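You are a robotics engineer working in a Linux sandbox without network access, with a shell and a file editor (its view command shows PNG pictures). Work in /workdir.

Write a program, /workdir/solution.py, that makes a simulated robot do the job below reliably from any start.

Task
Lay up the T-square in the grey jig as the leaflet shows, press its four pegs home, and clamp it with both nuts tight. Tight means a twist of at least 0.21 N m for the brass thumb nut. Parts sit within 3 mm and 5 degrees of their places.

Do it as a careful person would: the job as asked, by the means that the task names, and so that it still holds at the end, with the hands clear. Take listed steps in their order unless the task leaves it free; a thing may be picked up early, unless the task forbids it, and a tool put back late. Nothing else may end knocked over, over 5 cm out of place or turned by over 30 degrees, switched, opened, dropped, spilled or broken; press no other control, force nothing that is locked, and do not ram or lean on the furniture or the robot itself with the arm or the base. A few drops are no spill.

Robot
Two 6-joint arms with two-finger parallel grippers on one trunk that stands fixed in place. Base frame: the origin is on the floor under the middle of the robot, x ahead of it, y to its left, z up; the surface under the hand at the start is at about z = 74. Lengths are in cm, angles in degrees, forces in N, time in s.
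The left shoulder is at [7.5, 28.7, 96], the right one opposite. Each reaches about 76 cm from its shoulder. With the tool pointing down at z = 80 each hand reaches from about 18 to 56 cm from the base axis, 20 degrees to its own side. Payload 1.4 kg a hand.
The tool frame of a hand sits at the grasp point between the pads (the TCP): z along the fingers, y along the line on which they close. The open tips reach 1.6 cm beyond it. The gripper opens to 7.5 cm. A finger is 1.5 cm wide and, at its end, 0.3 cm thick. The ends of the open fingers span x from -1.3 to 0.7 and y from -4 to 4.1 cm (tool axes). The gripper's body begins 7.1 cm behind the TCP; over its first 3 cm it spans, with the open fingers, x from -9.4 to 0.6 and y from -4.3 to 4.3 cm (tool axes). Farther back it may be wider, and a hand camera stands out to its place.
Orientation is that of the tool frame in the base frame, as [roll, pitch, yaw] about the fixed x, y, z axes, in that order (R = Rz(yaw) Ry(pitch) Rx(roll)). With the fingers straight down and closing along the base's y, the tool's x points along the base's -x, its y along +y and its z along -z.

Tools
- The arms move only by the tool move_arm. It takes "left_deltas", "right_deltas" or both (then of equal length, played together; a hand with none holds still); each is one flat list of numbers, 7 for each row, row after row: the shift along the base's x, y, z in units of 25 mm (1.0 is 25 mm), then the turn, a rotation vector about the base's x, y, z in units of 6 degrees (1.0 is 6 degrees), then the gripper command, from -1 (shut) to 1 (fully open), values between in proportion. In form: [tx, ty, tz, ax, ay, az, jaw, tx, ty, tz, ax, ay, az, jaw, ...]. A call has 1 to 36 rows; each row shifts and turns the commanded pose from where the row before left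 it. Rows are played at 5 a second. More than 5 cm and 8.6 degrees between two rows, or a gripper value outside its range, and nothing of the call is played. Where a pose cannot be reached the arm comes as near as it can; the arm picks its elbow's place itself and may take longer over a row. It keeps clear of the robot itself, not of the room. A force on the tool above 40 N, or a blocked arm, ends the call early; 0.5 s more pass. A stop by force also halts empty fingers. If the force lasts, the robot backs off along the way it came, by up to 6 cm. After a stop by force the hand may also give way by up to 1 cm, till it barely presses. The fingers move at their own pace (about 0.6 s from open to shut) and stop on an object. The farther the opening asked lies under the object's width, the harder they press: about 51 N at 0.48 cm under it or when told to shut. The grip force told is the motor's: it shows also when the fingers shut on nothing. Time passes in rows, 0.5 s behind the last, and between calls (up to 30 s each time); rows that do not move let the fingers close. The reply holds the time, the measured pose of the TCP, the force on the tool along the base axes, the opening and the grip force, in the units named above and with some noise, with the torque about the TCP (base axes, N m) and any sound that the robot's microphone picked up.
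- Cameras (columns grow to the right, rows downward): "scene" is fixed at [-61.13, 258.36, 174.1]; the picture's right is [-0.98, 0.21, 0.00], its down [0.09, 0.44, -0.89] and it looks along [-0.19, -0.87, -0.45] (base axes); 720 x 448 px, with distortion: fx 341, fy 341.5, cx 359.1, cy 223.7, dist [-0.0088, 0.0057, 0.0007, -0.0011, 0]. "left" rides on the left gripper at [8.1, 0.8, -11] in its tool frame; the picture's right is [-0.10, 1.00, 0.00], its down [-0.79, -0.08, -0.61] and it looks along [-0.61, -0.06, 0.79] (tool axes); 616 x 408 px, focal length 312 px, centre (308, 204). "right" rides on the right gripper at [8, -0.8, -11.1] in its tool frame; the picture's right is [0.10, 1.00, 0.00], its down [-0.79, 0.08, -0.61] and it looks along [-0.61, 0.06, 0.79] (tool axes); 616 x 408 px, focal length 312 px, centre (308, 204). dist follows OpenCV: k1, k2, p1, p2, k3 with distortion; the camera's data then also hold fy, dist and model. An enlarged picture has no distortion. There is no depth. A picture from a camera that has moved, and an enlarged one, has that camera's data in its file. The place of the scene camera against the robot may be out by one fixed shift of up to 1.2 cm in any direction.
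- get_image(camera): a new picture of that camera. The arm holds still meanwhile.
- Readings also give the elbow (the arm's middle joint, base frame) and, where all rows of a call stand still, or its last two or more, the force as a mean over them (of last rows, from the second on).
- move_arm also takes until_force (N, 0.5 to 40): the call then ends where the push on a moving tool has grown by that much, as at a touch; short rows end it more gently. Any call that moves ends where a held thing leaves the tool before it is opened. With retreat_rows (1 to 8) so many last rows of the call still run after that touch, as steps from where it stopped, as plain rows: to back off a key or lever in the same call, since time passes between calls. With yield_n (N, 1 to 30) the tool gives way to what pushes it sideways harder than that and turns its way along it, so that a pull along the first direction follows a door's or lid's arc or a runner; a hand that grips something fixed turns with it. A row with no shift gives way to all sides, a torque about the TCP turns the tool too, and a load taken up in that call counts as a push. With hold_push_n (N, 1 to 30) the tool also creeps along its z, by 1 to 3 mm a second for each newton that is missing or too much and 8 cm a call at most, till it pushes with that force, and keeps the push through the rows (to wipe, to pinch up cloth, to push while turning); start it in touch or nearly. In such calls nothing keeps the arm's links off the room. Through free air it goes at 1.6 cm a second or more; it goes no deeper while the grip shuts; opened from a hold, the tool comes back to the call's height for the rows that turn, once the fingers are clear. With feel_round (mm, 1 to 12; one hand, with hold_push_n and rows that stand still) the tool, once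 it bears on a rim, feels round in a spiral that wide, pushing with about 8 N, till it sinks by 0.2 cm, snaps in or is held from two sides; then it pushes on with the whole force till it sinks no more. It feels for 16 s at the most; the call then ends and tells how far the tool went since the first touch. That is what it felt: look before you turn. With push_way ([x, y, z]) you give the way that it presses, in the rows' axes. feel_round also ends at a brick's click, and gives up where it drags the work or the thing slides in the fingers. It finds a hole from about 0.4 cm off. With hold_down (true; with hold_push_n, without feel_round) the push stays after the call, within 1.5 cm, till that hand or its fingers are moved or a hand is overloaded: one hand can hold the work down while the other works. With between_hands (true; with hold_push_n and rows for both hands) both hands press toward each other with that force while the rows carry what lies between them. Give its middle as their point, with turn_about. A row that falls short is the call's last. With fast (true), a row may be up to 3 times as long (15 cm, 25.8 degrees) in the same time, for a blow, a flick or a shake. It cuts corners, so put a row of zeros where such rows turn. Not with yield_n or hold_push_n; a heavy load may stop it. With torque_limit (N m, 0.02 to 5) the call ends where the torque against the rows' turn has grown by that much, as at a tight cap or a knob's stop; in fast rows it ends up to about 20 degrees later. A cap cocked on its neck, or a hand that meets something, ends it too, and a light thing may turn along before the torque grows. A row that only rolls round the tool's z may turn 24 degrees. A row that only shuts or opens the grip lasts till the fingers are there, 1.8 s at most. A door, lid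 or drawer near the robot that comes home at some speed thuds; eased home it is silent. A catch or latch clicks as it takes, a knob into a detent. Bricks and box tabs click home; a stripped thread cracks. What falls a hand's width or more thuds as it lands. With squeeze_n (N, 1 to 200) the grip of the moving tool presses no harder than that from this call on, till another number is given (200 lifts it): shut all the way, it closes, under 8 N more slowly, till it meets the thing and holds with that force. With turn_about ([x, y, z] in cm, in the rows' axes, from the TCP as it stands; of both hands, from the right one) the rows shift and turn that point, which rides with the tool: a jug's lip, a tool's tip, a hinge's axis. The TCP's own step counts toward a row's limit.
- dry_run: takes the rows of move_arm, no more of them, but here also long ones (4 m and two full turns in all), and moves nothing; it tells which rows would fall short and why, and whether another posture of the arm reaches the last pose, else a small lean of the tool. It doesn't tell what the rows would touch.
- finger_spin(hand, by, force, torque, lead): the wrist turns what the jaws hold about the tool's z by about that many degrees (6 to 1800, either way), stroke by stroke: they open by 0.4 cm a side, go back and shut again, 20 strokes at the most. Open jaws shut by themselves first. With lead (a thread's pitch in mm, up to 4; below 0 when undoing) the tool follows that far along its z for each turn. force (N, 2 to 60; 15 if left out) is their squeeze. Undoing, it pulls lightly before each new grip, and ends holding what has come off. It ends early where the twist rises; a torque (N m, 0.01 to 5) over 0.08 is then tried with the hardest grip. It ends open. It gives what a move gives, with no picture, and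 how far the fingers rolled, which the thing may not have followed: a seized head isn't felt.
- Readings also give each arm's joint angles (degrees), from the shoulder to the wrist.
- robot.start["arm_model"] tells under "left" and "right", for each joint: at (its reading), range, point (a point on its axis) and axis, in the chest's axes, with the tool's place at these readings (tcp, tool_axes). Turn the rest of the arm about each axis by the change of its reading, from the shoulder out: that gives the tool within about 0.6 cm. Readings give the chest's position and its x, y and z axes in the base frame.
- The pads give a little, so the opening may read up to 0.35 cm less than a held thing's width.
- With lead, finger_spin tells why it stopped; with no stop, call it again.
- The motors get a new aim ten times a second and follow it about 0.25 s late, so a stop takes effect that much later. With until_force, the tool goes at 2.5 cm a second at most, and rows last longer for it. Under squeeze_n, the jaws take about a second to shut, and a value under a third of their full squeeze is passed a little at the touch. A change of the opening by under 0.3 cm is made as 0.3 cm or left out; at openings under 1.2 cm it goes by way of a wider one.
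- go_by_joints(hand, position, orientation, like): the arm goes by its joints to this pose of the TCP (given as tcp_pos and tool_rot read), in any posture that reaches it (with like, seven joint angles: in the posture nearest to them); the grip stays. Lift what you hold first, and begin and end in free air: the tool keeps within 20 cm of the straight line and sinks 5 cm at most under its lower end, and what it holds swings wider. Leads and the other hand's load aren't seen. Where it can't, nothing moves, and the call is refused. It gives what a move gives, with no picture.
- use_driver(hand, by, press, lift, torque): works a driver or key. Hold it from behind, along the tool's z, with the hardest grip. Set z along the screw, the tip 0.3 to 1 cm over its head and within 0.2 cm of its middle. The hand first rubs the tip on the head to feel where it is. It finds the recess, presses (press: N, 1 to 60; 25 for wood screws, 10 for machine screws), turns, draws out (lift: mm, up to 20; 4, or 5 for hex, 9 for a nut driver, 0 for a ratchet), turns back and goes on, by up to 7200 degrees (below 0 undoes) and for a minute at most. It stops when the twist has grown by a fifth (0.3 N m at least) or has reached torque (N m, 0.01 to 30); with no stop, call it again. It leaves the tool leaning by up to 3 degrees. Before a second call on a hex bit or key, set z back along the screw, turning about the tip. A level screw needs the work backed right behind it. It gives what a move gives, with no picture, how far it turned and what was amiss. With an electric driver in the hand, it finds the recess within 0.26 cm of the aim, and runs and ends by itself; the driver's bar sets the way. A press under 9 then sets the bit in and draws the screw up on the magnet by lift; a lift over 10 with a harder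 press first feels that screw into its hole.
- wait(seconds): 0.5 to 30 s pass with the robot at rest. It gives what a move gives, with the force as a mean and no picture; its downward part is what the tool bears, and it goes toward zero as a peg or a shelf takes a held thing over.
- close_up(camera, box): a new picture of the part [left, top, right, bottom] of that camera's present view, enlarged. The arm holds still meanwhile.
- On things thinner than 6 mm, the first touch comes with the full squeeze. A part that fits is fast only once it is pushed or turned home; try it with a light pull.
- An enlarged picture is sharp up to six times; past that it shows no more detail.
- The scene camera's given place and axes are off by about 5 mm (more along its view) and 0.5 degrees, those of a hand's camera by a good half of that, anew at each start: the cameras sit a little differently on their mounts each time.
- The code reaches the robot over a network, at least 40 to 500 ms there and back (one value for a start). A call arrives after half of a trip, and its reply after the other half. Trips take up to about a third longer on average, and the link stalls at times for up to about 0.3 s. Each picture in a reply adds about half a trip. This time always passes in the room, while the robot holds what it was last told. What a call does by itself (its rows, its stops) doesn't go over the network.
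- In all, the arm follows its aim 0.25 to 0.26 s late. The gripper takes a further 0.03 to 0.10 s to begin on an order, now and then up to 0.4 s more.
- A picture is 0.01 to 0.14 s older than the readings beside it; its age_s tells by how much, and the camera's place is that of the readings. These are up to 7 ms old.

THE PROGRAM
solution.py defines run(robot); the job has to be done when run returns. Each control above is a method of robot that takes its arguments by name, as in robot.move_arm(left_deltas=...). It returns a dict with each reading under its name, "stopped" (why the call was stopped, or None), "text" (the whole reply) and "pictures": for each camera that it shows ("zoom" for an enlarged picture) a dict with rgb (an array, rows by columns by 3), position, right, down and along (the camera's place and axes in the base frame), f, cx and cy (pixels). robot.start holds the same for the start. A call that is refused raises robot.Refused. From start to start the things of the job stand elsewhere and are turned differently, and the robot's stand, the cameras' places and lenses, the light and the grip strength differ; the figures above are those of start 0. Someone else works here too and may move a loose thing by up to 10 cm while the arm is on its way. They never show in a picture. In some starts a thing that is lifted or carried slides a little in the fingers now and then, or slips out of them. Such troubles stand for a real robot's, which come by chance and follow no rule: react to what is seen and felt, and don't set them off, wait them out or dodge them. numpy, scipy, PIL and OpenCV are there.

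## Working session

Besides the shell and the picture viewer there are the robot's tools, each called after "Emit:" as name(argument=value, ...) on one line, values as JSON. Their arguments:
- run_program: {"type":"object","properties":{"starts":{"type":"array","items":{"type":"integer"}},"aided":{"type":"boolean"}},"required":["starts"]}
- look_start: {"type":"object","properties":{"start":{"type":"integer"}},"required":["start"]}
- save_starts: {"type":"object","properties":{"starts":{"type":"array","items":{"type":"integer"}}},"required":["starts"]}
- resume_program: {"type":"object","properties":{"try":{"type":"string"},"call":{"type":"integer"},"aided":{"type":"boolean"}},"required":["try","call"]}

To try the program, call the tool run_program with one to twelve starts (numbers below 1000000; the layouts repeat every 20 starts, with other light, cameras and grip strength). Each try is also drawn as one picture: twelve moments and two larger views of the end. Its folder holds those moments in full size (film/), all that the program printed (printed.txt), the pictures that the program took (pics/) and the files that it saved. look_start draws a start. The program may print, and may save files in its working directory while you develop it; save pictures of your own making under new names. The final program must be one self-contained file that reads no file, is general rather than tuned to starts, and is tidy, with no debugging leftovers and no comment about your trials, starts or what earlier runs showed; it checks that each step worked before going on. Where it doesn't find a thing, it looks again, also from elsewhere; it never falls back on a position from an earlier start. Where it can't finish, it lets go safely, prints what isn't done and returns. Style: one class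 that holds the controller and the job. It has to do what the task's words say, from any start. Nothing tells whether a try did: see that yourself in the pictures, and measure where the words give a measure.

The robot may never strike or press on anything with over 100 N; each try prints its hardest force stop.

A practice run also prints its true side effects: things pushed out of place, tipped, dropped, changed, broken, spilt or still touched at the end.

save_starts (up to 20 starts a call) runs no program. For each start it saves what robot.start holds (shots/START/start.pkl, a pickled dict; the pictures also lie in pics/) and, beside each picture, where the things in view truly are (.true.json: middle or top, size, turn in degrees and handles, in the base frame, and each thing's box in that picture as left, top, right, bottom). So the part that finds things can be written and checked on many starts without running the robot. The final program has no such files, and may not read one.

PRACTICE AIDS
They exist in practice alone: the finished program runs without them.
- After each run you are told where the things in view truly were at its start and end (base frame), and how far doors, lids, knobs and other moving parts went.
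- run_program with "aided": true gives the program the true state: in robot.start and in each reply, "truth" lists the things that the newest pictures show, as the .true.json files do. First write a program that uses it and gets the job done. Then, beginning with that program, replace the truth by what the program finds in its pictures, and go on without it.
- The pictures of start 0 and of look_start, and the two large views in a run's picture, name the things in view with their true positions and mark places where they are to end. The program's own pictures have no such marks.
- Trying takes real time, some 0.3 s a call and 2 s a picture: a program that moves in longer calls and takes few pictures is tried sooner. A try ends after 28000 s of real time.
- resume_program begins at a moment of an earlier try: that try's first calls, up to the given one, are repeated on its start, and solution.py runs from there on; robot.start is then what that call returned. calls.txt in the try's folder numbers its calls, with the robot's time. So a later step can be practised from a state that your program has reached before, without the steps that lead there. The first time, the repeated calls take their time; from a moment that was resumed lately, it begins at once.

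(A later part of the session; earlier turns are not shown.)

```bash
cd /workdir && cat src/c_vision.py
```

```text
# ---------------------------------------------------------------- seeing
# A thing is a record with a shape and a pose. A shot is a record with a camera's pose and its
# views: the whole picture first, then any enlarged parts of it.

def make_view(picture):
    """A picture as brightness and two colour contrasts, all logarithmic, with its lens."""
    red, green, blue = np.log(picture["rgb"].astype(np.float32) + 25).transpose(2, 0, 1)
    colour = cv2.GaussianBlur(np.dstack([1.5 * (red - blue), 0.9 * (red + blue - 2 * green)]), (0, 0), 0.8)
    return Record(image=np.dstack([(red + green + blue) / 3, colour]), focal=picture["f"],
                  centre=np.array([picture["cx"], picture["cy"]]))


def camera_of(picture):
    axes = np.array([picture["right"], picture["down"], picture["along"]]).T
    return pose(picture["position"], Rotation.from_matrix(axes).as_matrix())


def pixels(view, points):
    return view.centre + view.focal * points[..., :2] / np.maximum(points[..., 2:], 0.5)


def in_frame(view, where, margin=4):
    return ((where > margin) & (where < np.array(view.image.shape[1::-1]) - 1 - margin)).all(-1)


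def sample(image, where):
    flat_list = where.reshape(-1, 2).astype(np.float32)
    padded = np.pad(flat_list, ((0, -len(flat_list) % 1024), (0, 0))).reshape(-1, 1024, 2)
    values = cv2.remap(image, padded, None, cv2.INTER_LINEAR)
    return values.reshape(-1, *image.shape[2:])[:len(flat_list)].reshape(where.shape[:-1] + image.shape[2:])


def hidden(thing, eye, points, grow=-0.02):
    """Which points lie behind or in the thing, grown by so much, as seen from eye."""
    local = apply(inv(thing.pose), np.vstack([eye, points]))
    covered = np.zeros(len(points), bool)
    for _, planes in thing.shape.solids:
        heights = local @ planes[:, :3].T + planes[:, 3] - grow
        a, b = heights[0], heights[1:]
        crossing = a / np.where(np.abs(a - b) < 1e-9, 1e-9, a - b)
        enters = np.where((a > 0) & (b <= 0), crossing, 0).max(1)
        leaves = np.where((a <= 0) & (b > 0), crossing, 1).min(1)
        covered |= (enters < leaves) & ~((a > 0) & (b > 0)).any(1)
    return covered


def outline(thing, eye, others=()):
    """The places and directions of the thing's edge points that can be seen from eye."""
    rows, axes = thing.shape.edges, thing.pose[:3, :3]
    points, along = apply(thing.pose, rows[:, :3]), rows[:, 3:6] @ axes.T
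    back = unit(eye - points)
    facing = np.maximum((back @ axes * rows[:, 6:9]).sum(1), (back @ axes * rows[:, 9:12]).sum(1))
    points = points + unit(np.cross(along, back)) * rows[:, 12:]
    seen = (facing > 0.08) | (rows[:, 12] > 0)
    seen[seen] = ~hidden(thing, eye, points[seen])
    for other in others:
        if other is not thing and seen.any():
            seen[seen] = ~hidden(other, eye, points[seen], getattr(other, "blur", -0.02))
    return points[seen], along[seen]


def find_edges(view, where, along, reach):
    """How far across each expected edge the likeliest real one lies (pixels), and how sure that is."""
    across = along[:, ::-1] * (-1, 1)
    steps = span(np.ceil(2.5 * reach + 3), 0.5)
    spots = where[:, None] + steps[:, None] * across[:, None]
    shade = sum(sample(view.image, spots + k * along[:, None]) for k in (-1.5, 0, 1.5)) / 3
    slope = norm(shade[:, 5:-3] + shade[:, 6:-2] + shade[:, 7:-1] / 2
                 - shade[:, 3:-5] - shade[:, 2:-6] - shade[:, 1:-7] / 2, axis=2) / 2.5
    left, middle, right, steps = slope[:, :-2], slope[:, 1:-1], slope[:, 2:], steps[5:-5]
    sure = ((middle >= left) & (middle > right)) * middle ** 2 / (middle ** 2 + 0.08 ** 2)
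    sure = sure * np.exp(-0.5 * (steps / reach) ** 2)
    best = np.arange(len(where)), (sure * np.sqrt(middle)).argmax(1)
    between = np.clip(0.5 * (left - right) / np.minimum(left - 2 * middle + right, -1e-9), -0.5, 0.5)
    return steps[best[1]] + 0.5 * between[best], sure[best]


def align(shots, things, others, pivot, spread, reaches, start=np.eye(4)):
    """The move of the things, as one body, that lays their edges on those in the shots.

    The move is expected to be within spread (three shifts, three turns) in the pivot's frame.
    reaches gives each round's search distance in pixels. Returns the move, the share of edge
    points that were met, and the move's covariance in the pivot's frame.
    """
    prior = np.diag(1 / np.r_[spread[:3], np.radians(spread[3:])] ** 2)
    seen = []
    for shot in shots:
        eye = apply(inv(start), shot.camera[:3, 3])
        screens = [placed(other, inv(start) @ other.pose) for other in others if not any(other is thing for thing in things)]
        points, along = map(np.vstack, zip(*[outline(thing, eye, screens + list(things)) for thing in things]))
        seen.append((shot, apply(inv(pivot), points), along @ pivot[:3, :3]))
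    move = inv(pivot) @ start @ pivot
    for reach in reaches:
        normal, pull, met = prior.copy(), -prior @ untwist(move), [np.zeros(5)]
        for shot, points, along in seen:
            to_camera = inv(shot.camera) @ pivot @ move
            ahead, tangent = apply(to_camera, points), along @ to_camera[:3, :3].T
            left_over = ahead[:, 2] > 2
            for view in shot.views[::-1]:
                where = pixels(view, ahead)
                use = left_over & in_frame(view, where)
                left_over = left_over & ~use
                if not use.any():
                    continue
                ray, depth = ahead[use, :2] / ahead[use, 2:], ahead[use, 2:]
                way = unit(tangent[use, :2] - ray * tangent[use, 2:])
                miss, sure = find_edges(view, where[use], way, reach * (view.focal / shot.views[0].focal) ** 0.5)
                across = way[:, ::-1] * (-1, 1)
                rate = view.focal / depth * np.c_[across, -(across * ray).sum(1)] @ to_camera[:3, :3]
                rate = np.c_[rate, np.cross(points[use], rate)]
                normal += rate.T @ (rate * sure[:, None]) / 4
                pull += rate.T @ (sure * miss) / 4
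                met.append(sure)
        move = move @ twist(np.linalg.solve(normal, pull))
    return pivot @ move @ inv(pivot), np.concatenate(met).mean(), inv(normal)


def cover(shot, view, things):
    """The part of the view that these things fill, as a mask."""
    mask = np.zeros(view.image.shape[:2], np.uint8)
    for thing in things:
        for corners, _ in thing.shape.solids:
            ahead = apply(inv(shot.camera) @ thing.pose, corners)
            if ahead[:, 2].max() > 2:
                cv2.fillConvexPoly(mask, cv2.convexHull(pixels(view, ahead).round().astype(np.int32)), 1)
    return cv2.dilate(mask, np.ones((7, 7), np.uint8)) > 0


def edge_field(view, masked, blur):
    """Edge strength times the cosine and sine of twice the edge's angle, for each pixel."""
    image = cv2.GaussianBlur(view.image, (0, 0), 0.7)
    dx, dy = cv2.Sobel(image, cv2.CV_32F, 1, 0) / 4, cv2.Sobel(image, cv2.CV_32F, 0, 1) / 4
    xx, xy, yy = (dx * dx).sum(2), (dx * dy).sum(2), (dy * dy).sum(2)
    field = np.dstack([yy - xx, -2 * xy]) / (xx + yy + 0.15 ** 2)[..., None] * ~masked[..., None]
    return cv2.GaussianBlur(field.astype(np.float32), (0, 0), blur)


def scan(shot, view, field, points, along, shifts):
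    """How well edge points agree with an edge field after each of these shifts."""
    axes = shot.camera[:3, :3]
    ahead = (apply(inv(shot.camera), points)[:, None] + shifts @ axes).astype(np.float32)
    tangent = (along @ axes).astype(np.float32)[:, None]
    ray = ahead[..., :2] / np.maximum(ahead[..., 2:], 0.5)
    u, v = (tangent[..., :2] - ray * tangent[..., 2:]).transpose(2, 0, 1)
    found = sample(field, view.centre.astype(np.float32) + np.float32(view.focal) * ray)
    return ((found[..., 0] * (u * u - v * v) + found[..., 1] * 2 * u * v) / (u * u + v * v + 1e-6)).mean(0)


def thin(points, along, count):
    keep = np.unique(np.linspace(0, len(points) - 1, count).astype(int)) if len(points) else []
    return points[keep], along[keep]


def jig_by_colour(shot, screens, floor):
    """Rough poses of the jig, from its blue fences and grey plate among the warm wood."""
    view = shot.views[0]
    warmth, free = view.image[..., 1], ~cover(shot, view, screens)
    grey = np.median(np.append(warmth[free & (warmth < 0.35)], 0))
    blue = (1 + np.tanh((grey - 0.3 - warmth) / 0.08)) * free
    cool = np.tanh((grey + 0.3 - warmth) / 0.15) * free
    fences = [grid((-8.04, 8.04), HEAD + span(2.4, 0.8), (3.2, 4.2)), grid((-6.8, 6.8), HEAD + span(2.3, 2.3)[::2], (3.2, 4.2)),
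              grid((-0.5, 0.5), [HEAD + 2.3], (3.2, 4.2)), grid((-2.34, 2.34), TAIL + span(1, 1), (3.2, 4.2))]
    border = [grid((-10.6, 10.6), span(15, 3), [PLATE]), grid(span(9, 3), (-15.2, 15.2), [PLATE])]
    around = [grid((-13, 13), span(15, 3), [PLATE]), grid(span(9, 3), (-17.6, 17.6), [PLATE]),
              grid(span(4, 1), [HEAD], [BED]), grid(span(1, 1), [TAIL], [3.55])]
    tests = [(blue, np.vstack(fences)), (cool, np.vstack(border)), (-cool, np.vstack(around))]

    def scores(tests, poses, blur):
        to_camera = inv(shot.camera) @ poses
        return sum(sample(cv2.GaussianBlur(image.astype(np.float32), (0, 0), blur), pixels(
            view, points @ to_camera[:, :3, :3].transpose(0, 2, 1) + to_camera[:, None, :3, 3])).mean(1)
            for image, points in tests)

    def stack(places, turns):
        poses = np.tile(np.eye(4), (len(places), 1, 1))
        poses[:, :3, 3], poses[:, :3, :3] = places, Rotation.from_rotvec(turns).as_matrix()
        return poses

    tries = grid(np.arange(34, 76, 1.5), span(36, 1.5), [floor], [0], [0], np.radians(np.arange(0, 360, 10)))
    wide = [(cv2.dilate(blue, np.ones((13, 13))), tests[0][1])] + tests[1:]
    marks = np.concatenate([scores(wide, stack(part[:, :3], part[:, 3:]), 5) for part in np.array_split(tries, 10)])
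    rough, random = [], np.random.default_rng(0)
    for _ in range(3):
        best = tries[marks.argmax()]
        marks[(norm(tries[:, :2] - best[:2], axis=1) < 5) & (np.cos(tries[:, 5] - best[5]) > 0.9)] = -9
        base, mean, scatter = twist(best), np.zeros(6), np.diag([1.5, 1.5, 1.5, 0.06, 0.06, 0.1]) ** 2
        for blur in np.geomspace(6, 1.5, 14):
            draws = random.multivariate_normal(mean, 1.5 * scatter, 400)
            merit = scores(tests, base @ stack(draws[:, :3], draws[:, 3:]), blur) - 0.02 * norm(draws[:, 2:5] / (2, 0.08, 0.08), axis=1) ** 2
            elite = draws[np.argsort(merit)[-60:]]
            mean, scatter = elite.mean(0), np.cov(elite.T)
        rough.append(base @ twist(mean))
    return rough



def from_above(shots, screens, plane, xs, ys):
    """The edges (as complex numbers) and the dark spots on a plane, merged from all shots."""
    points = apply(plane, grid(xs, ys, [0])).reshape(len(xs), len(ys), 3).transpose(1, 0, 2)
    edges, spots, weights = 0, 0, 1e-3
    for shot in shots:
        view, ahead = shot.views[0], apply(inv(shot.camera), points)
        where = pixels(view, ahead)
        taken = sample(cover(shot, view, [shot.gripper] + screens).astype(np.float32), where) > 0
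        free = in_frame(view, where) & (ahead[..., 2] > 2) & ~taken
        image = sample(cv2.GaussianBlur(view.image, (0, 0), 0.7), where)
        dip = cv2.GaussianBlur(image[..., 0], (0, 0), 4.5) - cv2.GaussianBlur(image[..., 0], (0, 0), 1.5)
        weight = free * (shot.camera[2, 3] - plane[2, 3]) / (ahead ** 2).sum(2)
        edges = edges + weight * (edge_field(Record(image=image), ~free, 1.2) @ (1, 1j))
        spots, weights = spots + weight * np.tanh(dip / 0.3), weights + weight
    return edges / weights, cv2.dilate(spots / weights, np.ones((3, 3)))


def search(shots, screens, thing, plane, area, count):
    """The likeliest poses, each with its merit, of a thing that lies on an area of a plane."""
    cell, top = 0.15, thing.size[2]
    xs, ys = (np.arange(low, high, cell) for low, high in area)
    edges, spots = from_above(shots, screens, plane @ shift(z=top), xs, ys)
    size = [fft.next_fast_len(n) for n in edges.shape]
    edges, spots = fft.fft2(edges.astype(np.complex64), size), fft.fft2(spots.astype(np.complex64), size)
    rows = thing.shape.edges[np.abs(thing.shape.edges[:, 2] - top) < 0.01]
    rows = rows[(rows[:, 8] < 0.5) | (rows[:, 11] < 0.5)]
    across = np.abs(rows[:, 4]) > 0.7
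    share = np.where(across, 0.35 / across.sum(), 0.65 / (~across).sum())
    best, best_yaw = np.full(size, -1.0), np.zeros(size)
    for yaw in np.arange(0, thing.period, np.degrees(0.5 / thing.size[0])):
        spin, stamps = np.exp(1j * np.radians(yaw)), np.zeros((2, *size), np.complex64)
        marks = [(rows[:, :2], share * (spin * (rows[:, 3:5] @ (1, 1j))) ** 2),
                 (np.reshape(thing.holes, (-1, 2)), 0.5 / max(len(thing.holes), 1))]
        for stamp, (places, values) in zip(stamps, marks):
            places = spin * (places @ (1, 1j)) / cell
            np.add.at(stamp, (np.rint(places.imag).astype(int) % size[0], np.rint(places.real).astype(int) % size[1]), values)
        stamps = fft.fft2(stamps).conj()
        score = fft.ifft2(edges * stamps[0] + spots * stamps[1]).real
        best_yaw[score > best], best = yaw, np.maximum(score, best)
    best, found = best[:len(ys), :len(xs)], []
    for _ in range(count):
        i, j = np.unravel_index(best.argmax(), best.shape)
        found.append((best[i, j], plane @ flat(xs[j], ys[i], 0, best_yaw[i, j])))
        best[np.hypot(*np.meshgrid(xs - xs[j], ys - ys[i])) < 0.8 * thing.size[1]] = -1
    return found


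def search_pegs(shots, screens, level, area, count):
    """The likeliest places of upright pegs: a warm stripe over the shaded face of a socket."""
    places = grid(*(np.arange(low, high, 0.2) for low, high in area), [level])
    total, weights = 0, 4e-4
    for shot in shots:
        view, back = shot.views[0], shot.camera[:3, 3] - places
        toward = unit(back * (1, 1, 0))
        image = np.dstack([cv2.GaussianBlur(view.image[..., :2], (0, 0), 0.8), ~cover(shot, view, [shot.gripper] + screens)])

        def at(nearer, aside, up):
            spots = places + nearer * toward + aside * np.cross(Z, toward) + up * Z
            return sample(image, pixels(view, apply(inv(shot.camera), spots))).T

        face, peg = (at(1, -0.4, 0.5) + at(1, 0.4, 0.5)) / 2, (at(0, 0, 2.1) + at(0, 0, 2.6)) / 2
        around = [at(2.1, 0, 0), at(0.8, -2.1, 0.5), at(0.8, 2.1, 0.5), (at(0.3, -0.7, 1) + at(0.3, 0.7, 1)) / 2]
        beside = [at(0, -0.9, 2.4), at(0, 0.9, 2.4), at(0, 0, 4.4)]
        weight = np.min([face, peg, *around, *beside], axis=0)[2] * (apply(inv(shot.camera), places)[:, 2] > 2) / (back ** 2).sum(1)
        total = total + weight * (np.tanh((np.min(around, axis=0) - face)[0] / 0.25)
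                                  + np.tanh((peg - np.max(beside, axis=0))[1] / 0.15))
        weights = weights + weight
    score, found = total / weights, []
    for _ in range(count):
        found.append((score.max(), pose(places[score.argmax()])))
        score[norm(places - places[score.argmax()], axis=1) < 2] = -2
    return found


def redness(shots, points):
    """How bright and warm these points are in the shots that show them."""
    values = []
    for shot in shots:
        view = shot.views[0]
        where = pixels(view, apply(inv(shot.camera), points))
        seen = in_frame(view, where) & ~hidden(shot.gripper, shot.camera[:3, 3], points)
        values += list(sample(view.image, where)[seen] @ (1, 1, 1))
    return np.median(values)
```

```bash
cd /workdir && cat src/d_arm.py src/e_ctrl.py
```

```text
# ---------------------------------------------------------------- arms

BAND = np.array([0.34, 0.5, 0.92, 0.68, 0.6, 0.58])         # lag at which friction lets a joint go
BAND_GROWTH = np.array([0, 0.02, 0, 0.028, 0.023, 0])       # more of it for each cm of level leverage
SCATTER = np.array([0.09, 0.16, 0.27, 0.2, 0.13, 0.11])     # how unevenly a joint comes to rest
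STIFFNESS = np.array([80, 80, 80, 11, 11, 11]) * np.pi / 180    # N m per degree of lag
RUN_UP = np.array([0.5, 0.6, 0.7, 0.7, 0.7, 0.7])
ELBOW_STRAIGHT = 18
SHOULDER, ELBOW = 1, 2


def make_arm(model, chest):
    """The chain of one arm's six moving joints."""
    joints = [i for i, (low, high) in enumerate(model["range"]) if high > low]
    limits = np.array(model["range"], float)[joints]
    limits[ELBOW, 0] = ELBOW_STRAIGHT
    axes = Rotation.from_matrix(np.array(model["tool_axes"]).T).as_matrix()
    return Record(joints=joints, limits=limits, zero=np.array(model["at"])[joints],
                  points=np.array(model["point"])[joints] + chest, axes=unit(np.array(model["axis"])[joints]),
                  tool=pose(np.add(model["tcp"], chest), axes))


def forward(arm, angles):
    """The tool's pose, and its shift and turn per radian of each joint."""
    chain, points, axes = np.eye(4), [], []
    for point, axis, angle in zip(arm.points, arm.axes, np.radians(angles - arm.zero)):
        points.append(chain[:3, :3] @ point + chain[:3, 3])
        axes.append(chain[:3, :3] @ axis)
        spin = cv2.Rodrigues(axis * angle)[0]
        chain = chain @ pose(point - spin @ point, spin)
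    tool = chain @ arm.tool
    return tool, np.vstack([np.cross(axes, tool[:3, 3] - points).T, np.transpose(axes)])


def friction(arm, angles):
    """How far each joint trails its aim while it moves."""
    return BAND + BAND_GROWTH * np.abs(forward(arm, angles)[1][2])


def bearing(arm, place):
    """The direction from the shoulder to a place."""
    return np.degrees(np.arctan2(place[1] - arm.points[0, 1], place[0] - arm.points[0, 0]))


def inverse(arm, goal, angles=None):
    """Joint angles for a tool pose, and the room (degrees) left to the nearest joint limit."""
    if angles is None:
        angles = np.array([bearing(arm, goal[:3, 3]) * arm.axes[0, 2], 50, 60, 60, 90, 0])
    weight = np.array([1, 1, 1, 10, 10, 10])
    for _ in range(30):
        tool, rates = forward(arm, angles)
        error, rates = gap(goal, tool) * weight, rates * weight[:, None]
        if norm(error) < 0.002:
            break
        step = np.degrees(np.linalg.solve(rates.T @ rates + 0.3 * np.eye(6), rates.T @ error))
        angles = angles + step * min(1, 20 / np.abs(step).max())
        angles[ELBOW] = max(angles[ELBOW], ELBOW_STRAIGHT - 3)
    room = np.minimum(angles - arm.limits[:, 0], arm.limits[:, 1] - angles).min()
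    return angles, room if norm(error) < 0.02 else min(room, 0) - norm(error)


def between(start, goal, step=2.0, angle=6.0):
    """Evenly spaced poses along the straight way to goal, the start left out."""
    way = gap(goal, start)
    count = int(max(1, np.ceil(norm(way[:3]) / step), np.ceil(np.degrees(norm(way[3:])) / angle)))
    return [pose(start[:3, 3] + t * way[:3], twist(t * way)[:3, :3] @ start[:3, :3])
            for t in np.arange(1, count + 1) / count]



# ---------------------------------------------------------------- the job

# Survey poses: x, y to the hand's own side, z, heading, tilt.
SURVEY = [(52, 27, 96, 0, 16), (43, 18, 95, 0, 7), (54, 9, 90, -10, 32), (44, 12, 92, -65, 10), (42, 3, 89, 15, 8)]
# For each kind of part: the finger tips' height over its underside, and their places along it, best first.
GRIPS = {"dark cheek": (0.15, [-3.5, 2.5, -4.2, 3.2]), "red cheek": (0.04, [-3.0, 2.2, -3.8, 3.0]),
         "filler": (0.04, [-0.2, -0.9, 0.5]), "bar": (0.25, [-0.5, -3.0]), "peg": (2.0, [-0.25]), "nut": (0.5, [-0.3]),
         "stem": (0.05, [-13.0])}
AROUND = grid((-2, 2), (-2.5, 2.5), (-1.5, 1.5))    # what an enlarged view takes in round a point


class TSquareJob:
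    """The controller for the two soft arms, and the job that they do."""

    def __init__(self, robot):
        self.robot, self.reply, self.heard = robot, robot.start, ""
        self.hands = [Record(side=side, arm=make_arm(robot.start["arm_model"][side], robot.start["chest position"]),
                             jaw=1.0, held=None, grip=None, offsets=np.zeros(6), base=np.eye(4), mount=None, aside=sign)
                      for side, sign in (("left", 1), ("right", -1))]
        self.read(robot.start)
        for hand in self.hands:
            hand.aim, hand.sent = hand.angles.copy(), hand.reading
        self.jig = Record(kind="jig", shape=jig_shape(), pose=None)
        self.floor = TABLE + BOARD
        self.parts, self.fixtures = [], []

    # ------------------------------------------------------------ the controller

    def read(self, reply):
        """Takes over the readings; the finely read tool pose sharpens the joint angles."""
        self.reply = reply
        self.heard += str(reply.get("heard", ""))
        for hand in self.hands:
            axes = Rotation.from_euler("xyz", reply[hand.side + "_tool_rot"], degrees=True).as_matrix()
            hand.reading = pose(reply[hand.side + "_tcp_pos"], axes)
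            angles = np.array(reply[hand.side + "_joint angles"])[hand.arm.joints]
            tool, rates = forward(hand.arm, angles)
            weight = np.array([80, 80, 80, 1400, 1400, 1400])
            rates = np.vstack([rates * weight[:, None], 1600 * np.eye(6)])
            error = np.r_[gap(hand.reading, tool) * weight, np.zeros(6)]
            hand.angles = angles + np.degrees(np.linalg.lstsq(rates, error, rcond=None)[0])
            hand.width = reply[hand.side + "_grip_width"]
            hand.force, hand.torque = np.array(reply[hand.side + "_wrist_force"]), np.array(reply[hand.side + "_torque"])
            if hand.held:
                hand.held.pose = self.tool(hand) @ hand.grip

    def other(self, hand):
        return self.hands[hand is self.hands[0]]

    def tool(self, hand, angles=None):
        """Where the tool truly is at these motor angles."""
        return hand.base @ forward(hand.arm, (hand.angles if angles is None else angles) + hand.offsets)[0]

    def solve(self, hand, goal, near=None):
        angles, room = inverse(hand.arm, inv(hand.base) @ goal, None if near is None else near + hand.offsets)
        angles = angles - hand.offsets
        return angles, min(room, (angles - hand.arm.limits[:, 0]).min(), (hand.arm.limits[:, 1] - angles).min())

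    def play(self, *plans, hold=1, **options):
        """Sends each hand, given as (hand, aims), through its aims for the joints, one for each row."""
        sheets = {}
        for hand, aims in plans:
            rows = []
            for aim in aims:
                hand.aim = np.clip(aim, *(hand.arm.limits.T + [[0.5], [-0.5]]))
                for goal in between(hand.sent, forward(hand.arm, hand.aim)[0], 4.8, 8.4):
                    way, hand.sent = gap(goal, hand.sent), goal
                    rows.append([*way[:3] / 2.5, *np.degrees(way[3:]) / 6, hand.jaw])
            sheets[hand.side] = rows, [0] * 6 + [hand.jaw]
        count = max(len(rows) for rows, _ in sheets.values()) + hold
        for first in range(0, count, 36):
            self.read(self.robot.move_arm(**options, **{
                side + "_deltas": np.ravel((rows + [still] * count)[:count][first:first + 36]).tolist()
                for side, (rows, still) in sheets.items()}))
            if self.reply["stopped"] or any("reach" in key for key in self.reply):
                self.recover([hand for hand, _ in plans])

    def recover(self, hands):
        """After a call that ended early, gives the hands a known aim where they stand."""
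        reason = self.reply["stopped"] or "a row fell short"
        for hand in hands:
            hand.aim = np.clip(hand.angles, *(hand.arm.limits.T + [[0.5], [-0.5]]))
            hand.sent = forward(hand.arm, hand.aim)[0]
            self.read(self.robot.go_by_joints(
                hand=hand.side, position=hand.sent[:3, 3].tolist(), like=list(self.reply[hand.side + "_joint angles"]),
                orientation=Rotation.from_matrix(hand.sent[:3, :3]).as_euler("xyz", degrees=True).tolist()))
        raise RuntimeError(f"a move ended early: {reason}")

    def lead(self, hand, path, force=None):
        """Aims that draw the joints along a path against their friction, and that push with force."""
        steps = np.clip(np.diff([hand.angles, *path], axis=0) / 0.08, -1, 1)
        aims = path + steps * [friction(hand.arm, angles) for angles in path]
        if force is not None:
            aims += [self.effort(hand, angles, force) for angles in path]
        return list(aims)

    def effort(self, hand, angles, force, torque=(0, 0, 0)):
        """How far the aims must lie ahead of the joints for the tool to give a force and a torque."""
        return forward(hand.arm, angles + hand.offsets)[1].T @ np.r_[force / 100, torque] / STIFFNESS

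    def trace(self, hand, goals, step=2.0, start=None):
        """The joint angles along straight ways through these tool poses."""
        path = [hand.angles if start is None else start]
        for goal in goals:
            for point in between(self.tool(hand, path[-1]), goal, step):
                angles, room = self.solve(hand, point, path[-1])
                if room < -6:
                    raise RuntimeError(f"the {hand.side} hand cannot get to {point[:3, 3].round(1)}")
                path.append(angles)
        return np.array(path[1:])

    def travel(self, hand, *goals, step=2.0, force=None):
        """Moves along straight ways, to within a few millimetres."""
        self.play((hand, self.lead(hand, self.trace(hand, goals, step), force)), hold=2)

    def relax(self, *hands):
        self.play(*[(hand, [hand.angles]) for hand in hands], hold=0)

    def settle(self, hand, want, rates, within):
        """Brings the joints to the wanted angles as finely as friction allows.

        rates turns the joints' errors into lengths that matter. A joint stops unevenly but then
        stays put, so each try backs off and runs up only those joints that promise the best result.
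        """
        rising = forward(hand.arm, want)[1][2]
        run_up = np.r_[1, -np.sign(rising[1:3]), -1, 1, 1]
        lag = np.outer((-1, 1), friction(hand.arm, want))
        for attempt in range(10):
            error = rates @ (want - hand.angles)
            if norm(error) < within * (1 + 0.08 * attempt):
                return
            choices = []
            for used in grid(*[(0, 1)] * 6)[1:]:
                some = rates * used
                step = np.linalg.solve(some.T @ some + 1e-4 * np.eye(6), some.T @ error)
                choices.append((norm(error - some @ step) ** 2 + 0.25 * norm(some * SCATTER) ** 2, used, step))
            _, used, step = min(choices, key=lambda choice: choice[0])
            way = np.where(np.abs(step) > 1.0, np.sign(step), run_up)
            ahead, behind = np.where(way > 0, lag[::-1], lag)
            target, rest = hand.angles + step, hand.angles + step + lag.mean(0)
            back = np.where(used & (np.abs(step) <= 1.0), target - way * RUN_UP + behind, rest - step)
            forth = np.where(used, target + ahead, rest)
            still = np.where(used, 0, hand.aim - rest) * (np.abs(hand.aim - rest) < 0.3 * BAND)
            self.play((hand, [aim + still for aim in (back, back, forth, forth, forth, rest)]), hold=0)
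            lag[(way > 0).astype(int), np.arange(6)] += used * 0.4 * np.clip(target - hand.angles, -0.6, 0.6)

    def leverage(self, hand, angles, points, weights=(1, 1, 1), turns=3.0):
        """How far points that ride on the tool go, and how far it turns, per degree of each joint."""
        rates = forward(hand.arm, angles + hand.offsets)[1] * np.pi / 180
        arms = np.asarray(points) - self.tool(hand, angles)[:3, 3]
        moves = [(rates[:3] + np.cross(rates[3:].T, arm).T) * np.c_[list(weights)] / len(arms) ** 0.5 for arm in arms]
        return np.vstack(moves + [turns * rates[3:]])

    def set_jaw(self, width, *hands, **options):
        for hand in hands:
            hand.jaw = float(np.clip(width / 3.75 - 1, -1, 1))
        self.play(*[(hand, []) for hand in hands], hold=3, **options)

    # ------------------------------------------------------------ looking

    def gripper(self, hand):
        return Record(shape=gripper_shape(round(hand.width, 2)), pose=self.tool(hand), blur=0.2)

    def look(self, hand, *details):
        """A shot from the hand's camera, with an enlarged view of each set of points in details."""
        picture = self.robot.get_image(camera=hand.side)["pictures"][hand.side]
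        shot = Record(camera=self.tool(hand) @ hand.mount, views=[make_view(picture)], hand=hand,
                      angles=hand.angles.copy(), gripper=self.gripper(hand))
        for points in details:
            self.enlarge(shot, points)
        return shot

    def enlarge(self, shot, points):
        whole = shot.views[0]
        frame = np.array(whole.image.shape[1::-1])
        where = np.clip(pixels(whole, apply(inv(shot.camera), points)), 0, frame)
        size = frame * np.clip(((np.ptp(where, axis=0) + 16) / frame).max(), 1 / 5, 1 / 1.6)
        corner = np.clip((where.min(0) + where.max(0) - size) / 2, 0, frame - size)
        box = np.r_[corner, corner + size].round().astype(int).tolist()
        shot.views.append(make_view(self.robot.close_up(camera=shot.hand.side, box=box)["pictures"]["zoom"]))

    def find_mount(self, hand):
        """Measures how the camera sits on the hand, from the fingers in its picture."""
        picture = self.robot.start["pictures"][hand.side]
        hand.mount = inv(hand.reading) @ camera_of(picture)
        shot = Record(camera=self.tool(hand) @ hand.mount, views=[make_view(picture)], hand=hand)
        fingers = Record(shape=finger_edges(hand.width), pose=self.tool(hand))
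        tips = [apply(fingers.pose, grid((-3, 1), a * hand.width / 2 + span(0.8, 0.8), (-1.5, 1.8))) for a in (1, -1)]
        for points in tips:
            self.enlarge(shot, points)
        whole = Record(camera=shot.camera, views=shot.views[:1])
        field = edge_field(whole.views[0], np.zeros(whole.views[0].image.shape[:2], bool), 1.5)
        shifts = grid(span(0.8, 0.05), span(0.8, 0.05), [0]) @ shot.camera[:3, :3].T
        move = shift(*shifts[scan(whole, whole.views[0], field, *outline(fingers, shot.camera[:3, 3]), shifts).argmax()])
        for looks, reaches in ((whole, (4, 3, 3, 2, 2, 1.5)), (shot, (2, 1.5, 1.5, 1, 1))):
            move, met, _ = align([looks], [fingers], [], shot.camera, (0.25, 0.25, 0.25, 0.35, 0.35, 0.35), reaches, move)
        if met > 0.4:
            hand.mount = inv(fingers.pose) @ inv(move) @ shot.camera
```

```bash
cd /workdir && cat src/f_survey.py src/g_move.py
```

```text
    def spot_jig(self, shot):
        """The jig's pose as this shot alone shows it and its covariance, or None."""
        fits = []
        for rough in jig_by_colour(shot, [shot.gripper], self.floor):
            move, met, spread = align([shot], [Record(shape=self.jig.shape, pose=rough)], [shot.gripper], rough,
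                                      (1, 1, 1, 4, 4, 4), (5, 4, 4, 3, 3, 2, 2, 1.5, 1.5, 1, 1))
            if met > 0.55 and np.trace(spread[:3, :3]) < 0.15 ** 2 and lean_of(move @ rough) < 14:
                fits.append((met, move @ rough, spread))
        return max(fits, key=lambda fit: fit[0])[1:] if fits else None

    def calibrate(self, sightings):
        """Finds the joints' offsets that make all sightings of the jig agree, and the jig's pose."""
        mounts = [hand.mount for hand in self.hands]
        seen = [(shot, inv(shot.camera) @ found, inv(np.linalg.cholesky(spread + np.diag([0.1] * 3 + [0.003] * 3) ** 2)))
                for shot, found, spread in sightings]
        expected = np.tile([2, 2, 2, 3, 3, 4] + [0.3, 0.3, 0.5] + [0.006] * 3, 2)

        def misfit(values):
            self.jig.pose = flat(values[0], values[1], self.floor, values[2])
            for hand, mount, own in zip(self.hands, mounts, values[3:].reshape(2, -1)):
                hand.offsets, hand.base, hand.mount = own[:6], shift(*own[6:9]), twist(np.r_[0, 0, 0, own[9:]]) @ mount
            errors = [weight @ untwist(inv(self.jig.pose) @ self.tool(shot.hand, shot.angles) @ shot.hand.mount @ jig)
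                      for shot, jig, weight in seen]
            return np.concatenate(errors + [values[3:] / expected])

        first = sightings[0][1]
        start = np.r_[first[:2, 3], yaw_of(first), np.zeros(24)]
        return misfit(least_squares(misfit, start, x_scale=np.r_[1, 1, 1, expected], loss="soft_l1", f_scale=2).x)

    def survey(self):
        """Looks the work place over with both hands, finds the jig and calibrates the arms on it."""
        shots, sightings = [], []
        for hand in self.hands:
            self.find_mount(hand)
            hand.jaw = -1.0
            for x, y, z, heading, tilt in SURVEY:
                self.travel(hand, pointing((x, y * hand.aside - 6, z), heading * hand.aside, tilt), step=3)
                shots.append(self.look(hand))
                found = self.spot_jig(shots[-1])
                if found:
                    sightings.append((shots[-1], *found))
            self.travel(hand, pointing((36, 30 * hand.aside, 96), 0, 5), step=3)
        if any(sum(shot.hand is hand for shot, _, _ in sightings) < 2 for hand in self.hands):
            raise RuntimeError("the jig was not found")
        self.calibrate(sightings)
        for shot in shots:
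            shot.gripper.pose = self.tool(shot.hand, shot.angles)
            shot.camera = shot.gripper.pose @ shot.hand.mount
        return shots


    def find_parts(self, shots):
        """Finds the loose parts in the survey's shots, the big ones first."""
        area = (36, 82), (-54, 46)
        for kinds in (["stem"], ["bar"], ["dark cheek", "red cheek"], ["filler"] * 2, ["nut"] * 2, ["peg"] * 4):
            parts = [make_part(kind) for kind in kinds]
            if kinds[0] == "peg":
                found = search_pegs(shots, self.scene(), self.floor, area, len(parts))
            else:
                found = search(shots, self.scene(), parts[0], shift(z=self.floor + BATTEN * (kinds[0] != "nut")), area, len(parts))
            if found[-1][0] < (0.9 if kinds[0] == "peg" else 0.62):
                raise RuntimeError(f"a {kinds[0]} was not found")
            if "red cheek" in kinds:
                found.sort(key=lambda one: redness(shots, apply(one[1], grid(span(6, 1), (-1, 1), [0.8]))))
            for part, (_, where) in zip(parts, found):
                part.pose = where
                if part.kind == "peg":
                    self.fixtures.append(Record(kind="socket", shape=socket_shape(), pose=where))
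            self.parts += parts

    # ------------------------------------------------------------ following things

    def scene(self):
        return [self.jig] + self.parts + self.fixtures

    def put_jig(self, where):
        self.jig.pose = where
        for part in self.parts:
            if part.seat is not None:
                part.pose = where @ part.seat

    def track(self, shots, things, pivot, spread, shifts):
        """The move that takes things, as one body, to where the shots show them, or None.

        The first shot is searched through these shifts, which are given in the pivot's frame.
        """
        shot, view, grippers = shots[0], shots[0].views[0], [self.gripper(hand) for hand in self.hands]
        others = self.scene() + grippers
        points, along = map(np.vstack, zip(*[outline(thing, shot.camera[:3, 3], others) for thing in things]))
        seen = in_frame(view, pixels(view, apply(inv(shot.camera), points)))
        if seen.sum() < 10:
            return None
        shifts = shifts @ pivot[:3, :3].T
        field = edge_field(view, cover(shot, view, [shot.gripper]), 1.5)
        merit = scan(shot, view, field, *thin(points[seen], along[seen], 250), shifts)
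        merit = merit * (1 - 0.15 * (norm(shifts, axis=1) / (norm(shifts, axis=1).max() + 1e-9)) ** 2)
        lands = pixels(view, apply(inv(shot.camera), points[seen].mean(0) + shifts))
        coarse = [Record(camera=one.camera, views=one.views[:1]) for one in shots]
        best, best_met = None, 0.5
        for rank in range(4):
            peak = merit.argmax()
            merit[norm(lands - lands[peak], axis=1) < 4] = -1
            for rounds in ((3, 2.5, 2, 2), (7, 6, 5, 4, 4, 3, 3, 2, 2))[:2 - (rank > 1)]:
                move = align(coarse, things, others, pivot, spread, rounds, shift(*shifts[peak]))[0]
                move, met, _ = align(shots, things, others, pivot, spread, (2, 1.5, 1.5, 1, 1), move)
                if met > best_met:
                    best, best_met = move, met + 0.02
            if best_met > 0.76:
                break
        return best

    def jig_move(self, shot):
        """The move that takes the jig, with what lies in it, to where the shot shows it."""
        things = [self.jig] + [part for part in self.parts if part.seat is not None]
        move = self.track([shot], things, self.jig.pose @ shift(0, HEAD / 2, BED), (0.7, 0.7, 0.4, 0.6, 0.6, 2),
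                          grid(span(1.2, 0.1), span(1.2, 0.1), [0]))
        if move is None:
            raise RuntimeError("the jig is not where it was")
        return move

    def see_jig(self, shot):
        self.put_jig(self.jig_move(shot) @ self.jig.pose)

    def side_view(self, hand, part):
        """A shot of a part from the watching hand, its camera corrected by the jig in the picture."""
        shot = self.look(hand, box_of(part, 2.5))
        shot.camera = inv(self.jig_move(shot)) @ shot.camera
        return shot

    def see_loose(self, shot, part, reach, lean=0.5):
        move = self.track([shot], [part], part.pose, (0.7, 0.7, 0.25, lean, lean, 3), grid(span(reach, 0.1), span(reach, 0.1), [0]))
        if move is None:
            raise RuntimeError(f"the {part.kind} is not where it was")
        part.pose = move @ part.pose

    def see_held(self, hand, *shots):
        part, pivot = hand.held, self.tool(hand) @ shift(0.4, 0, 1.2)
        move = self.track(shots, [part], pivot, (0.3, 0.06, 0.3, 0.5, 2, 0.5), grid(span(0.7, 0.07), [0], span(0.7, 0.07)))
        if move is None:
            raise RuntimeError(f"the {part.kind} is not as it was in the fingers")
        part.pose = move @ part.pose
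        hand.grip = inv(self.tool(hand)) @ part.pose

    def see_work(self, hand, marks, watcher=None):
        """Measures the jig and the held part against each other, most finely round the part's marks."""
        shot = self.look(hand, *[apply(hand.held.pose, mark + AROUND) for mark in marks])
        self.see_jig(shot)
        self.see_held(hand, *[self.side_view(watcher, hand.held)] if watcher else [], shot)

    # ------------------------------------------------------------ moving things

    def clearance(self, tool, width, things, load=()):
        """How far a hand with this opening, and its load, keep from things and from the board."""
        movers = [Record(shape=gripper_shape(round(width, 1), True), pose=tool), *load]
        lowest = min(apply(mover.pose, corners)[:, 2].min() for mover in movers for corners, _ in mover.shape.solids)
        return min([lowest - self.floor + 0.6] + [apart(mover, thing) for mover in movers for thing in things])

    def raised(self, hand, angles, height):
        """These joint angles with the tool lifted by about so much, by the shoulder alone."""
        return angles + np.eye(6)[SHOULDER] * np.degrees(height / forward(hand.arm, angles)[1][2, SHOULDER])

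    def route(self, hand, goal):
        """Goes up, across and down to a tool pose, as low as the things on the way allow."""
        last, room = self.solve(hand, goal)
        if room < -6:
            raise RuntimeError(f"the {hand.side} hand cannot get to {goal[:3, 3].round(1)}")
        here, things = self.tool(hand), [thing for thing in self.scene() if thing is not hand.held]
        things += [self.gripper(other) for other in self.hands if other is not hand]
        width = max(hand.width, 3.75 * (hand.jaw + 1))
        for height in min(here[2, 3], goal[2, 3]) + np.arange(0, 20, 1.0):
            corners = [self.raised(hand, angles, max(height - end[2, 3], 0)) for angles, end in ((hand.angles, here), (last, goal))]
            count = max(norm((goal - here)[:3, 3]) / 2.5, np.abs(corners[1] - corners[0]).max() / 6)
            across = np.linspace(*corners, int(count) + 2)
            tools = (self.tool(hand, angles) for angles in across)
            if all(self.clearance(tool, width, things, [placed(hand.held, tool @ hand.grip)] if hand.held else []) > 1.3
                   for tool in tools):
                break
        up, down = (np.linspace(a, b, int(np.ceil(np.abs(b - a).max() / 2)) + 1)[1:]
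                    for a, b in ((hand.angles, corners[0]), (corners[1], last)))
        aims = self.lead(hand, np.vstack([up, across[1:], down]))
        for corner in (len(aims) - len(down), len(up)):
            aims[corner:corner] = aims[corner - 1:corner]
        self.play((hand, aims), hold=2)

    def stand(self, hand, where):
        if norm((where - self.tool(hand))[:3, 3]) > 3:
            self.route(hand, where)

    def park(self, hand):
        self.stand(hand, pointing((36, 30 * hand.aside, 94), 0, 5))

    def watch(self, hand, place):
        """Puts a hand where its camera sees a place in the jig from its own side, out of the other's way."""
        hand.jaw = 1.0
        self.stand(hand, pointing(apply(self.jig.pose, place), -65 * hand.aside, 36) @ shift(5, 0, -24))

    def slide_jig(self, move):
        """Slides the jig over the board, holding it by the fences at its head and at its tail."""
        goal = move @ self.jig.pose
        holds = tipped((-7.9, HEAD, 2.5), 0, 5), tipped((0, TAIL - 0.6, 2.5), 90, 14)
        for hand, hold in zip(self.hands, holds):
            hand.jaw = 1.0
            self.route(hand, shift(z=4) @ self.jig.pose @ hold)
            self.see_jig(self.look(hand))
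            self.travel(hand, self.jig.pose @ hold, step=1)
        self.set_jaw(0, *self.hands)
        if any(abs(hand.width - 5.4) > 0.5 for hand in self.hands):
            raise RuntimeError("the jig's fences are not in the fingers")
        ends = [move @ self.tool(hand) for hand in self.hands]
        for pull in (3, 4, 5, 6):
            misses = [(end - self.tool(hand))[:3, 3] * (1, 1, 0) for hand, end in zip(self.hands, ends)]
            if norm(misses, axis=1).max() < 0.5:
                break
            plans = [(hand, self.lead(hand, self.trace(hand, [end], norm(miss) / 12 + 0.01), pull * miss / max(norm(miss), 0.5)))
                     for hand, end, miss in zip(self.hands, ends, misses)]
            self.play(*plans, hold=2)
        self.relax(*self.hands)
        self.set_jaw(7.5, *self.hands)
        self.put_jig(goal)
        for hand in self.hands[::-1]:
            self.travel(hand, shift(z=6) @ self.tool(hand))
        self.see_jig(self.look(self.hands[0]))

    def ease(self, hand, part, where, grip, opening):
        """How comfortable a grip is with the part at this pose: one at best, below zero if unfit."""
        tool = where @ grip
        if abs(wrap(yaw_of(tool @ turn(Y, 180)) - bearing(hand.arm, tool[:3, 3]))) > 112:
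            return -9
        angles, room = self.solve(hand, tool)
        room = min(room / 15, (angles[ELBOW] - ELBOW_STRAIGHT) / 36, 1)
        if room < 0:
            return room
        return room * min(self.clearance(tool, opening, [thing for thing in self.scene() if thing is not part]) / 0.5, 1)

    def best_turn(self, hand, part, where, grip, gape):
        """The ease of a grip, and the part's pose, for the best of the turns at which it looks the same."""
        turns = [where @ turn(Z, yaw) for yaw in np.arange(0, 360, part.period)]
        return max(((self.ease(hand, part, one, grip, part.size[1] + gape), one) for one in turns), key=lambda one: one[0])

    def choose_grip(self, part, seat):
        """The merit, hand, grip and turned pose of the part that serve best where it lies and at its seat."""
        low, spots = GRIPS[part.kind]
        choices = []
        for hand in self.hands:
            for spot, tilt in grid(spots, np.arange(2, 42, 4)):
                grip = tipped((spot, 0, low), 0, tilt)
                lying, where = self.best_turn(hand, part, part.pose, grip, 1.8)
                seated = self.best_turn(hand, part, self.jig.pose @ seat, grip, 0.8)[0] if lying > 0 else lying
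                merit = 0.85 * min(lying, seated) + 0.15 * max(lying, seated) - 0.002 * tilt - 0.02 * spots.index(spot)
                choices.append((merit, hand, grip, where))
        return max(choices, key=lambda choice: choice[0])

    def steepest(self, hand, place, heading, offset=shift(-0.66, 0, -1.6)):
        """The steepest tool pose within reach that lies by offset from a place: at first its finger tips."""
        tools = [pointing(place, heading, tilt) @ offset for tilt in range(10, 56)]
        return next((tool for tool in tools if self.solve(hand, tool)[1] > 10), tools[-1])

    def seek(self, hand, part):
        """Looks for a part round the place where it should be, from one side after another."""
        others, shots, middle = [thing for thing in self.scene() if thing is not part], [], part.pose[:3, 3]
        planes = [part.pose] + [flat(*middle[:2], self.floor + level) for level in (0, BATTEN)]
        area = np.outer((1, 1), (-1, 1)) * (12 + part.size[0] / 2)
        for aside in (0, -35, 35):
            self.route(hand, self.steepest(hand, middle, bearing(hand.arm, middle) + aside, shift(5, 0, -18)))
            shots.append(self.look(hand))
            merit, where = max((search(shots, others, part, plane, area, 1)[0] for plane in planes), key=lambda one: one[0])
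            move, met, _ = align(shots[-1:], [placed(part, where)], others + [shots[-1].gripper], where,
                                 (1, 1, 0.2, 0.3, 0.3, 3), (6, 5, 4, 3, 3, 2, 2, 1.5, 1.5, 1))
            if merit > 0.55 and met > 0.6:
                part.pose = move @ where
                return
        raise RuntimeError(f"the {part.kind} was not found")

    def press(self, hand, goal, force, step=0.35):
        """Goes slowly to a tool pose, and there builds up a push."""
        path = self.trace(hand, [goal], step)
        aims = self.lead(hand, path)
        self.play((hand, aims + [aims[-1] + self.effort(hand, path[-1], force * share) for share in np.linspace(0, 1, 5)]))

    def drag(self, hand, start, goal, push):
        """Presses the shut finger tips on something at one tool pose and draws it to another."""
        self.press(hand, start, -push * Z)
        for pull in (0.3, 0.7, 1.1):
            miss = (goal - self.tool(hand))[:3, 3] * (1, 1, 0)
            if norm(miss) > 0.25:
                self.travel(hand, goal, step=0.4, force=push * (pull * unit(miss) - Z))
        self.relax(hand)
        self.travel(hand, shift(z=3) @ self.tool(hand), step=1)

    def take(self, hand, part, grip):
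        """Brings the open fingers from close by to this pose in the part's frame, and shuts them on it."""
        want = self.solve(hand, part.pose @ grip, hand.angles)[0]
        self.settle(hand, want, self.leverage(hand, want, apply(part.pose @ grip, [(0, 0, 1.6)]), (0.6, 0.6, 1), 2), 0.08)
        askew = untwist(inv(self.tool(hand)) @ part.pose @ grip)
        self.set_jaw(0, hand)
        if not -0.5 < hand.width - part.size[1] < 0.3:
            raise RuntimeError(f"the {part.kind} is not between the fingers")
        hand.held, hand.grip, part.seat = part, twist(askew * (1, 0, 1, 0, 1, 0)) @ inv(grip), None

    def pick(self, hand, part, grip):
        """Takes a part up, with the tool at this pose in the part's frame."""
        hand.jaw = (part.size[1] + 1.8) / 3.75 - 1
        self.route(hand, shift(z=3.5) @ part.pose @ grip)
        self.see_loose(self.look(hand, box_of(part, 1.5)), part, 1.2)
        self.travel(hand, shift(z=0.2) @ part.pose @ grip, step=0.8)
        self.see_loose(self.look(hand, apply(self.tool(hand), grid((-3, 3), (-3, 3), [1.6]))), part, 0.4)
        self.take(hand, part, grip)
        self.travel(hand, shift(z=2.5) @ self.tool(hand), step=0.6)
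        self.see_held(hand, self.look(hand))

    def line_up(self, hand, entry, marks, within, watcher=None):
        """Hovers where the shoulder alone, going down, takes the held part to a pose in the jig.

        marks are the points of the part that have to meet their guides. Returns the shoulder's way.
        """
        for attempt in range(6):
            want = self.solve(hand, self.jig.pose @ entry @ inv(hand.grip))[0]
            rates = self.leverage(hand, want, apply(self.jig.pose @ entry, marks))
            arc = rates[:, SHOULDER]
            way = arc @ rates @ (want - hand.angles) / (arc @ arc)
            rates = rates - 0.88 * np.outer(arc, arc @ rates) / (arc @ arc)
            want = self.raised(hand, want, 1.0)
            miss = norm(rates @ (want - hand.angles))
            if attempt == 5 or attempt > 1 and miss < within + 0.015 * attempt:
                return way
            if attempt == 0:
                self.route(hand, shift(z=0.9) @ self.tool(hand, want))
            else:
                self.settle(hand, want, rates, within)
            self.see_work(hand, marks, watcher)

    def dip(self, hand, way, depth):
        """Turns the shoulder alone by way, and on till the tool should be lower by depth."""
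        goal = self.raised(hand, hand.angles + way * np.eye(6)[SHOULDER], -depth)
        self.play((hand, self.lead(hand, np.linspace(hand.angles, goal, 9)[1:])), hold=2)

    def lower(self, hand, way, depth, push):
        """Enters by the shoulder alone, then goes straight down by depth and pushes."""
        goal = shift(z=-depth) @ self.tool(hand, hand.angles + way * np.eye(6)[SHOULDER])
        self.dip(hand, way, np.clip(depth, 0.4, 0.7))
        self.press(hand, goal, -push * Z, 0.25)

    def release(self, hand):
        self.relax(hand)
        hand.held = None
        self.set_jaw(hand.width + 0.9, hand)
        self.travel(hand, shift(z=3) @ self.tool(hand), step=1)

    def shove(self, hand, start, way):
        """Sets the shut finger tips down at a tool pose and pushes them along a level way and back."""
        hand.jaw = -1.0
        self.route(hand, shift(z=3) @ start)
        self.travel(hand, start, step=0.8)
        self.travel(hand, shift(*way) @ start, step=0.3)
        self.travel(hand, shift(*-0.8 * unit(way)) @ self.tool(hand), step=0.4)
        self.travel(hand, shift(z=4) @ self.tool(hand), step=1)
```

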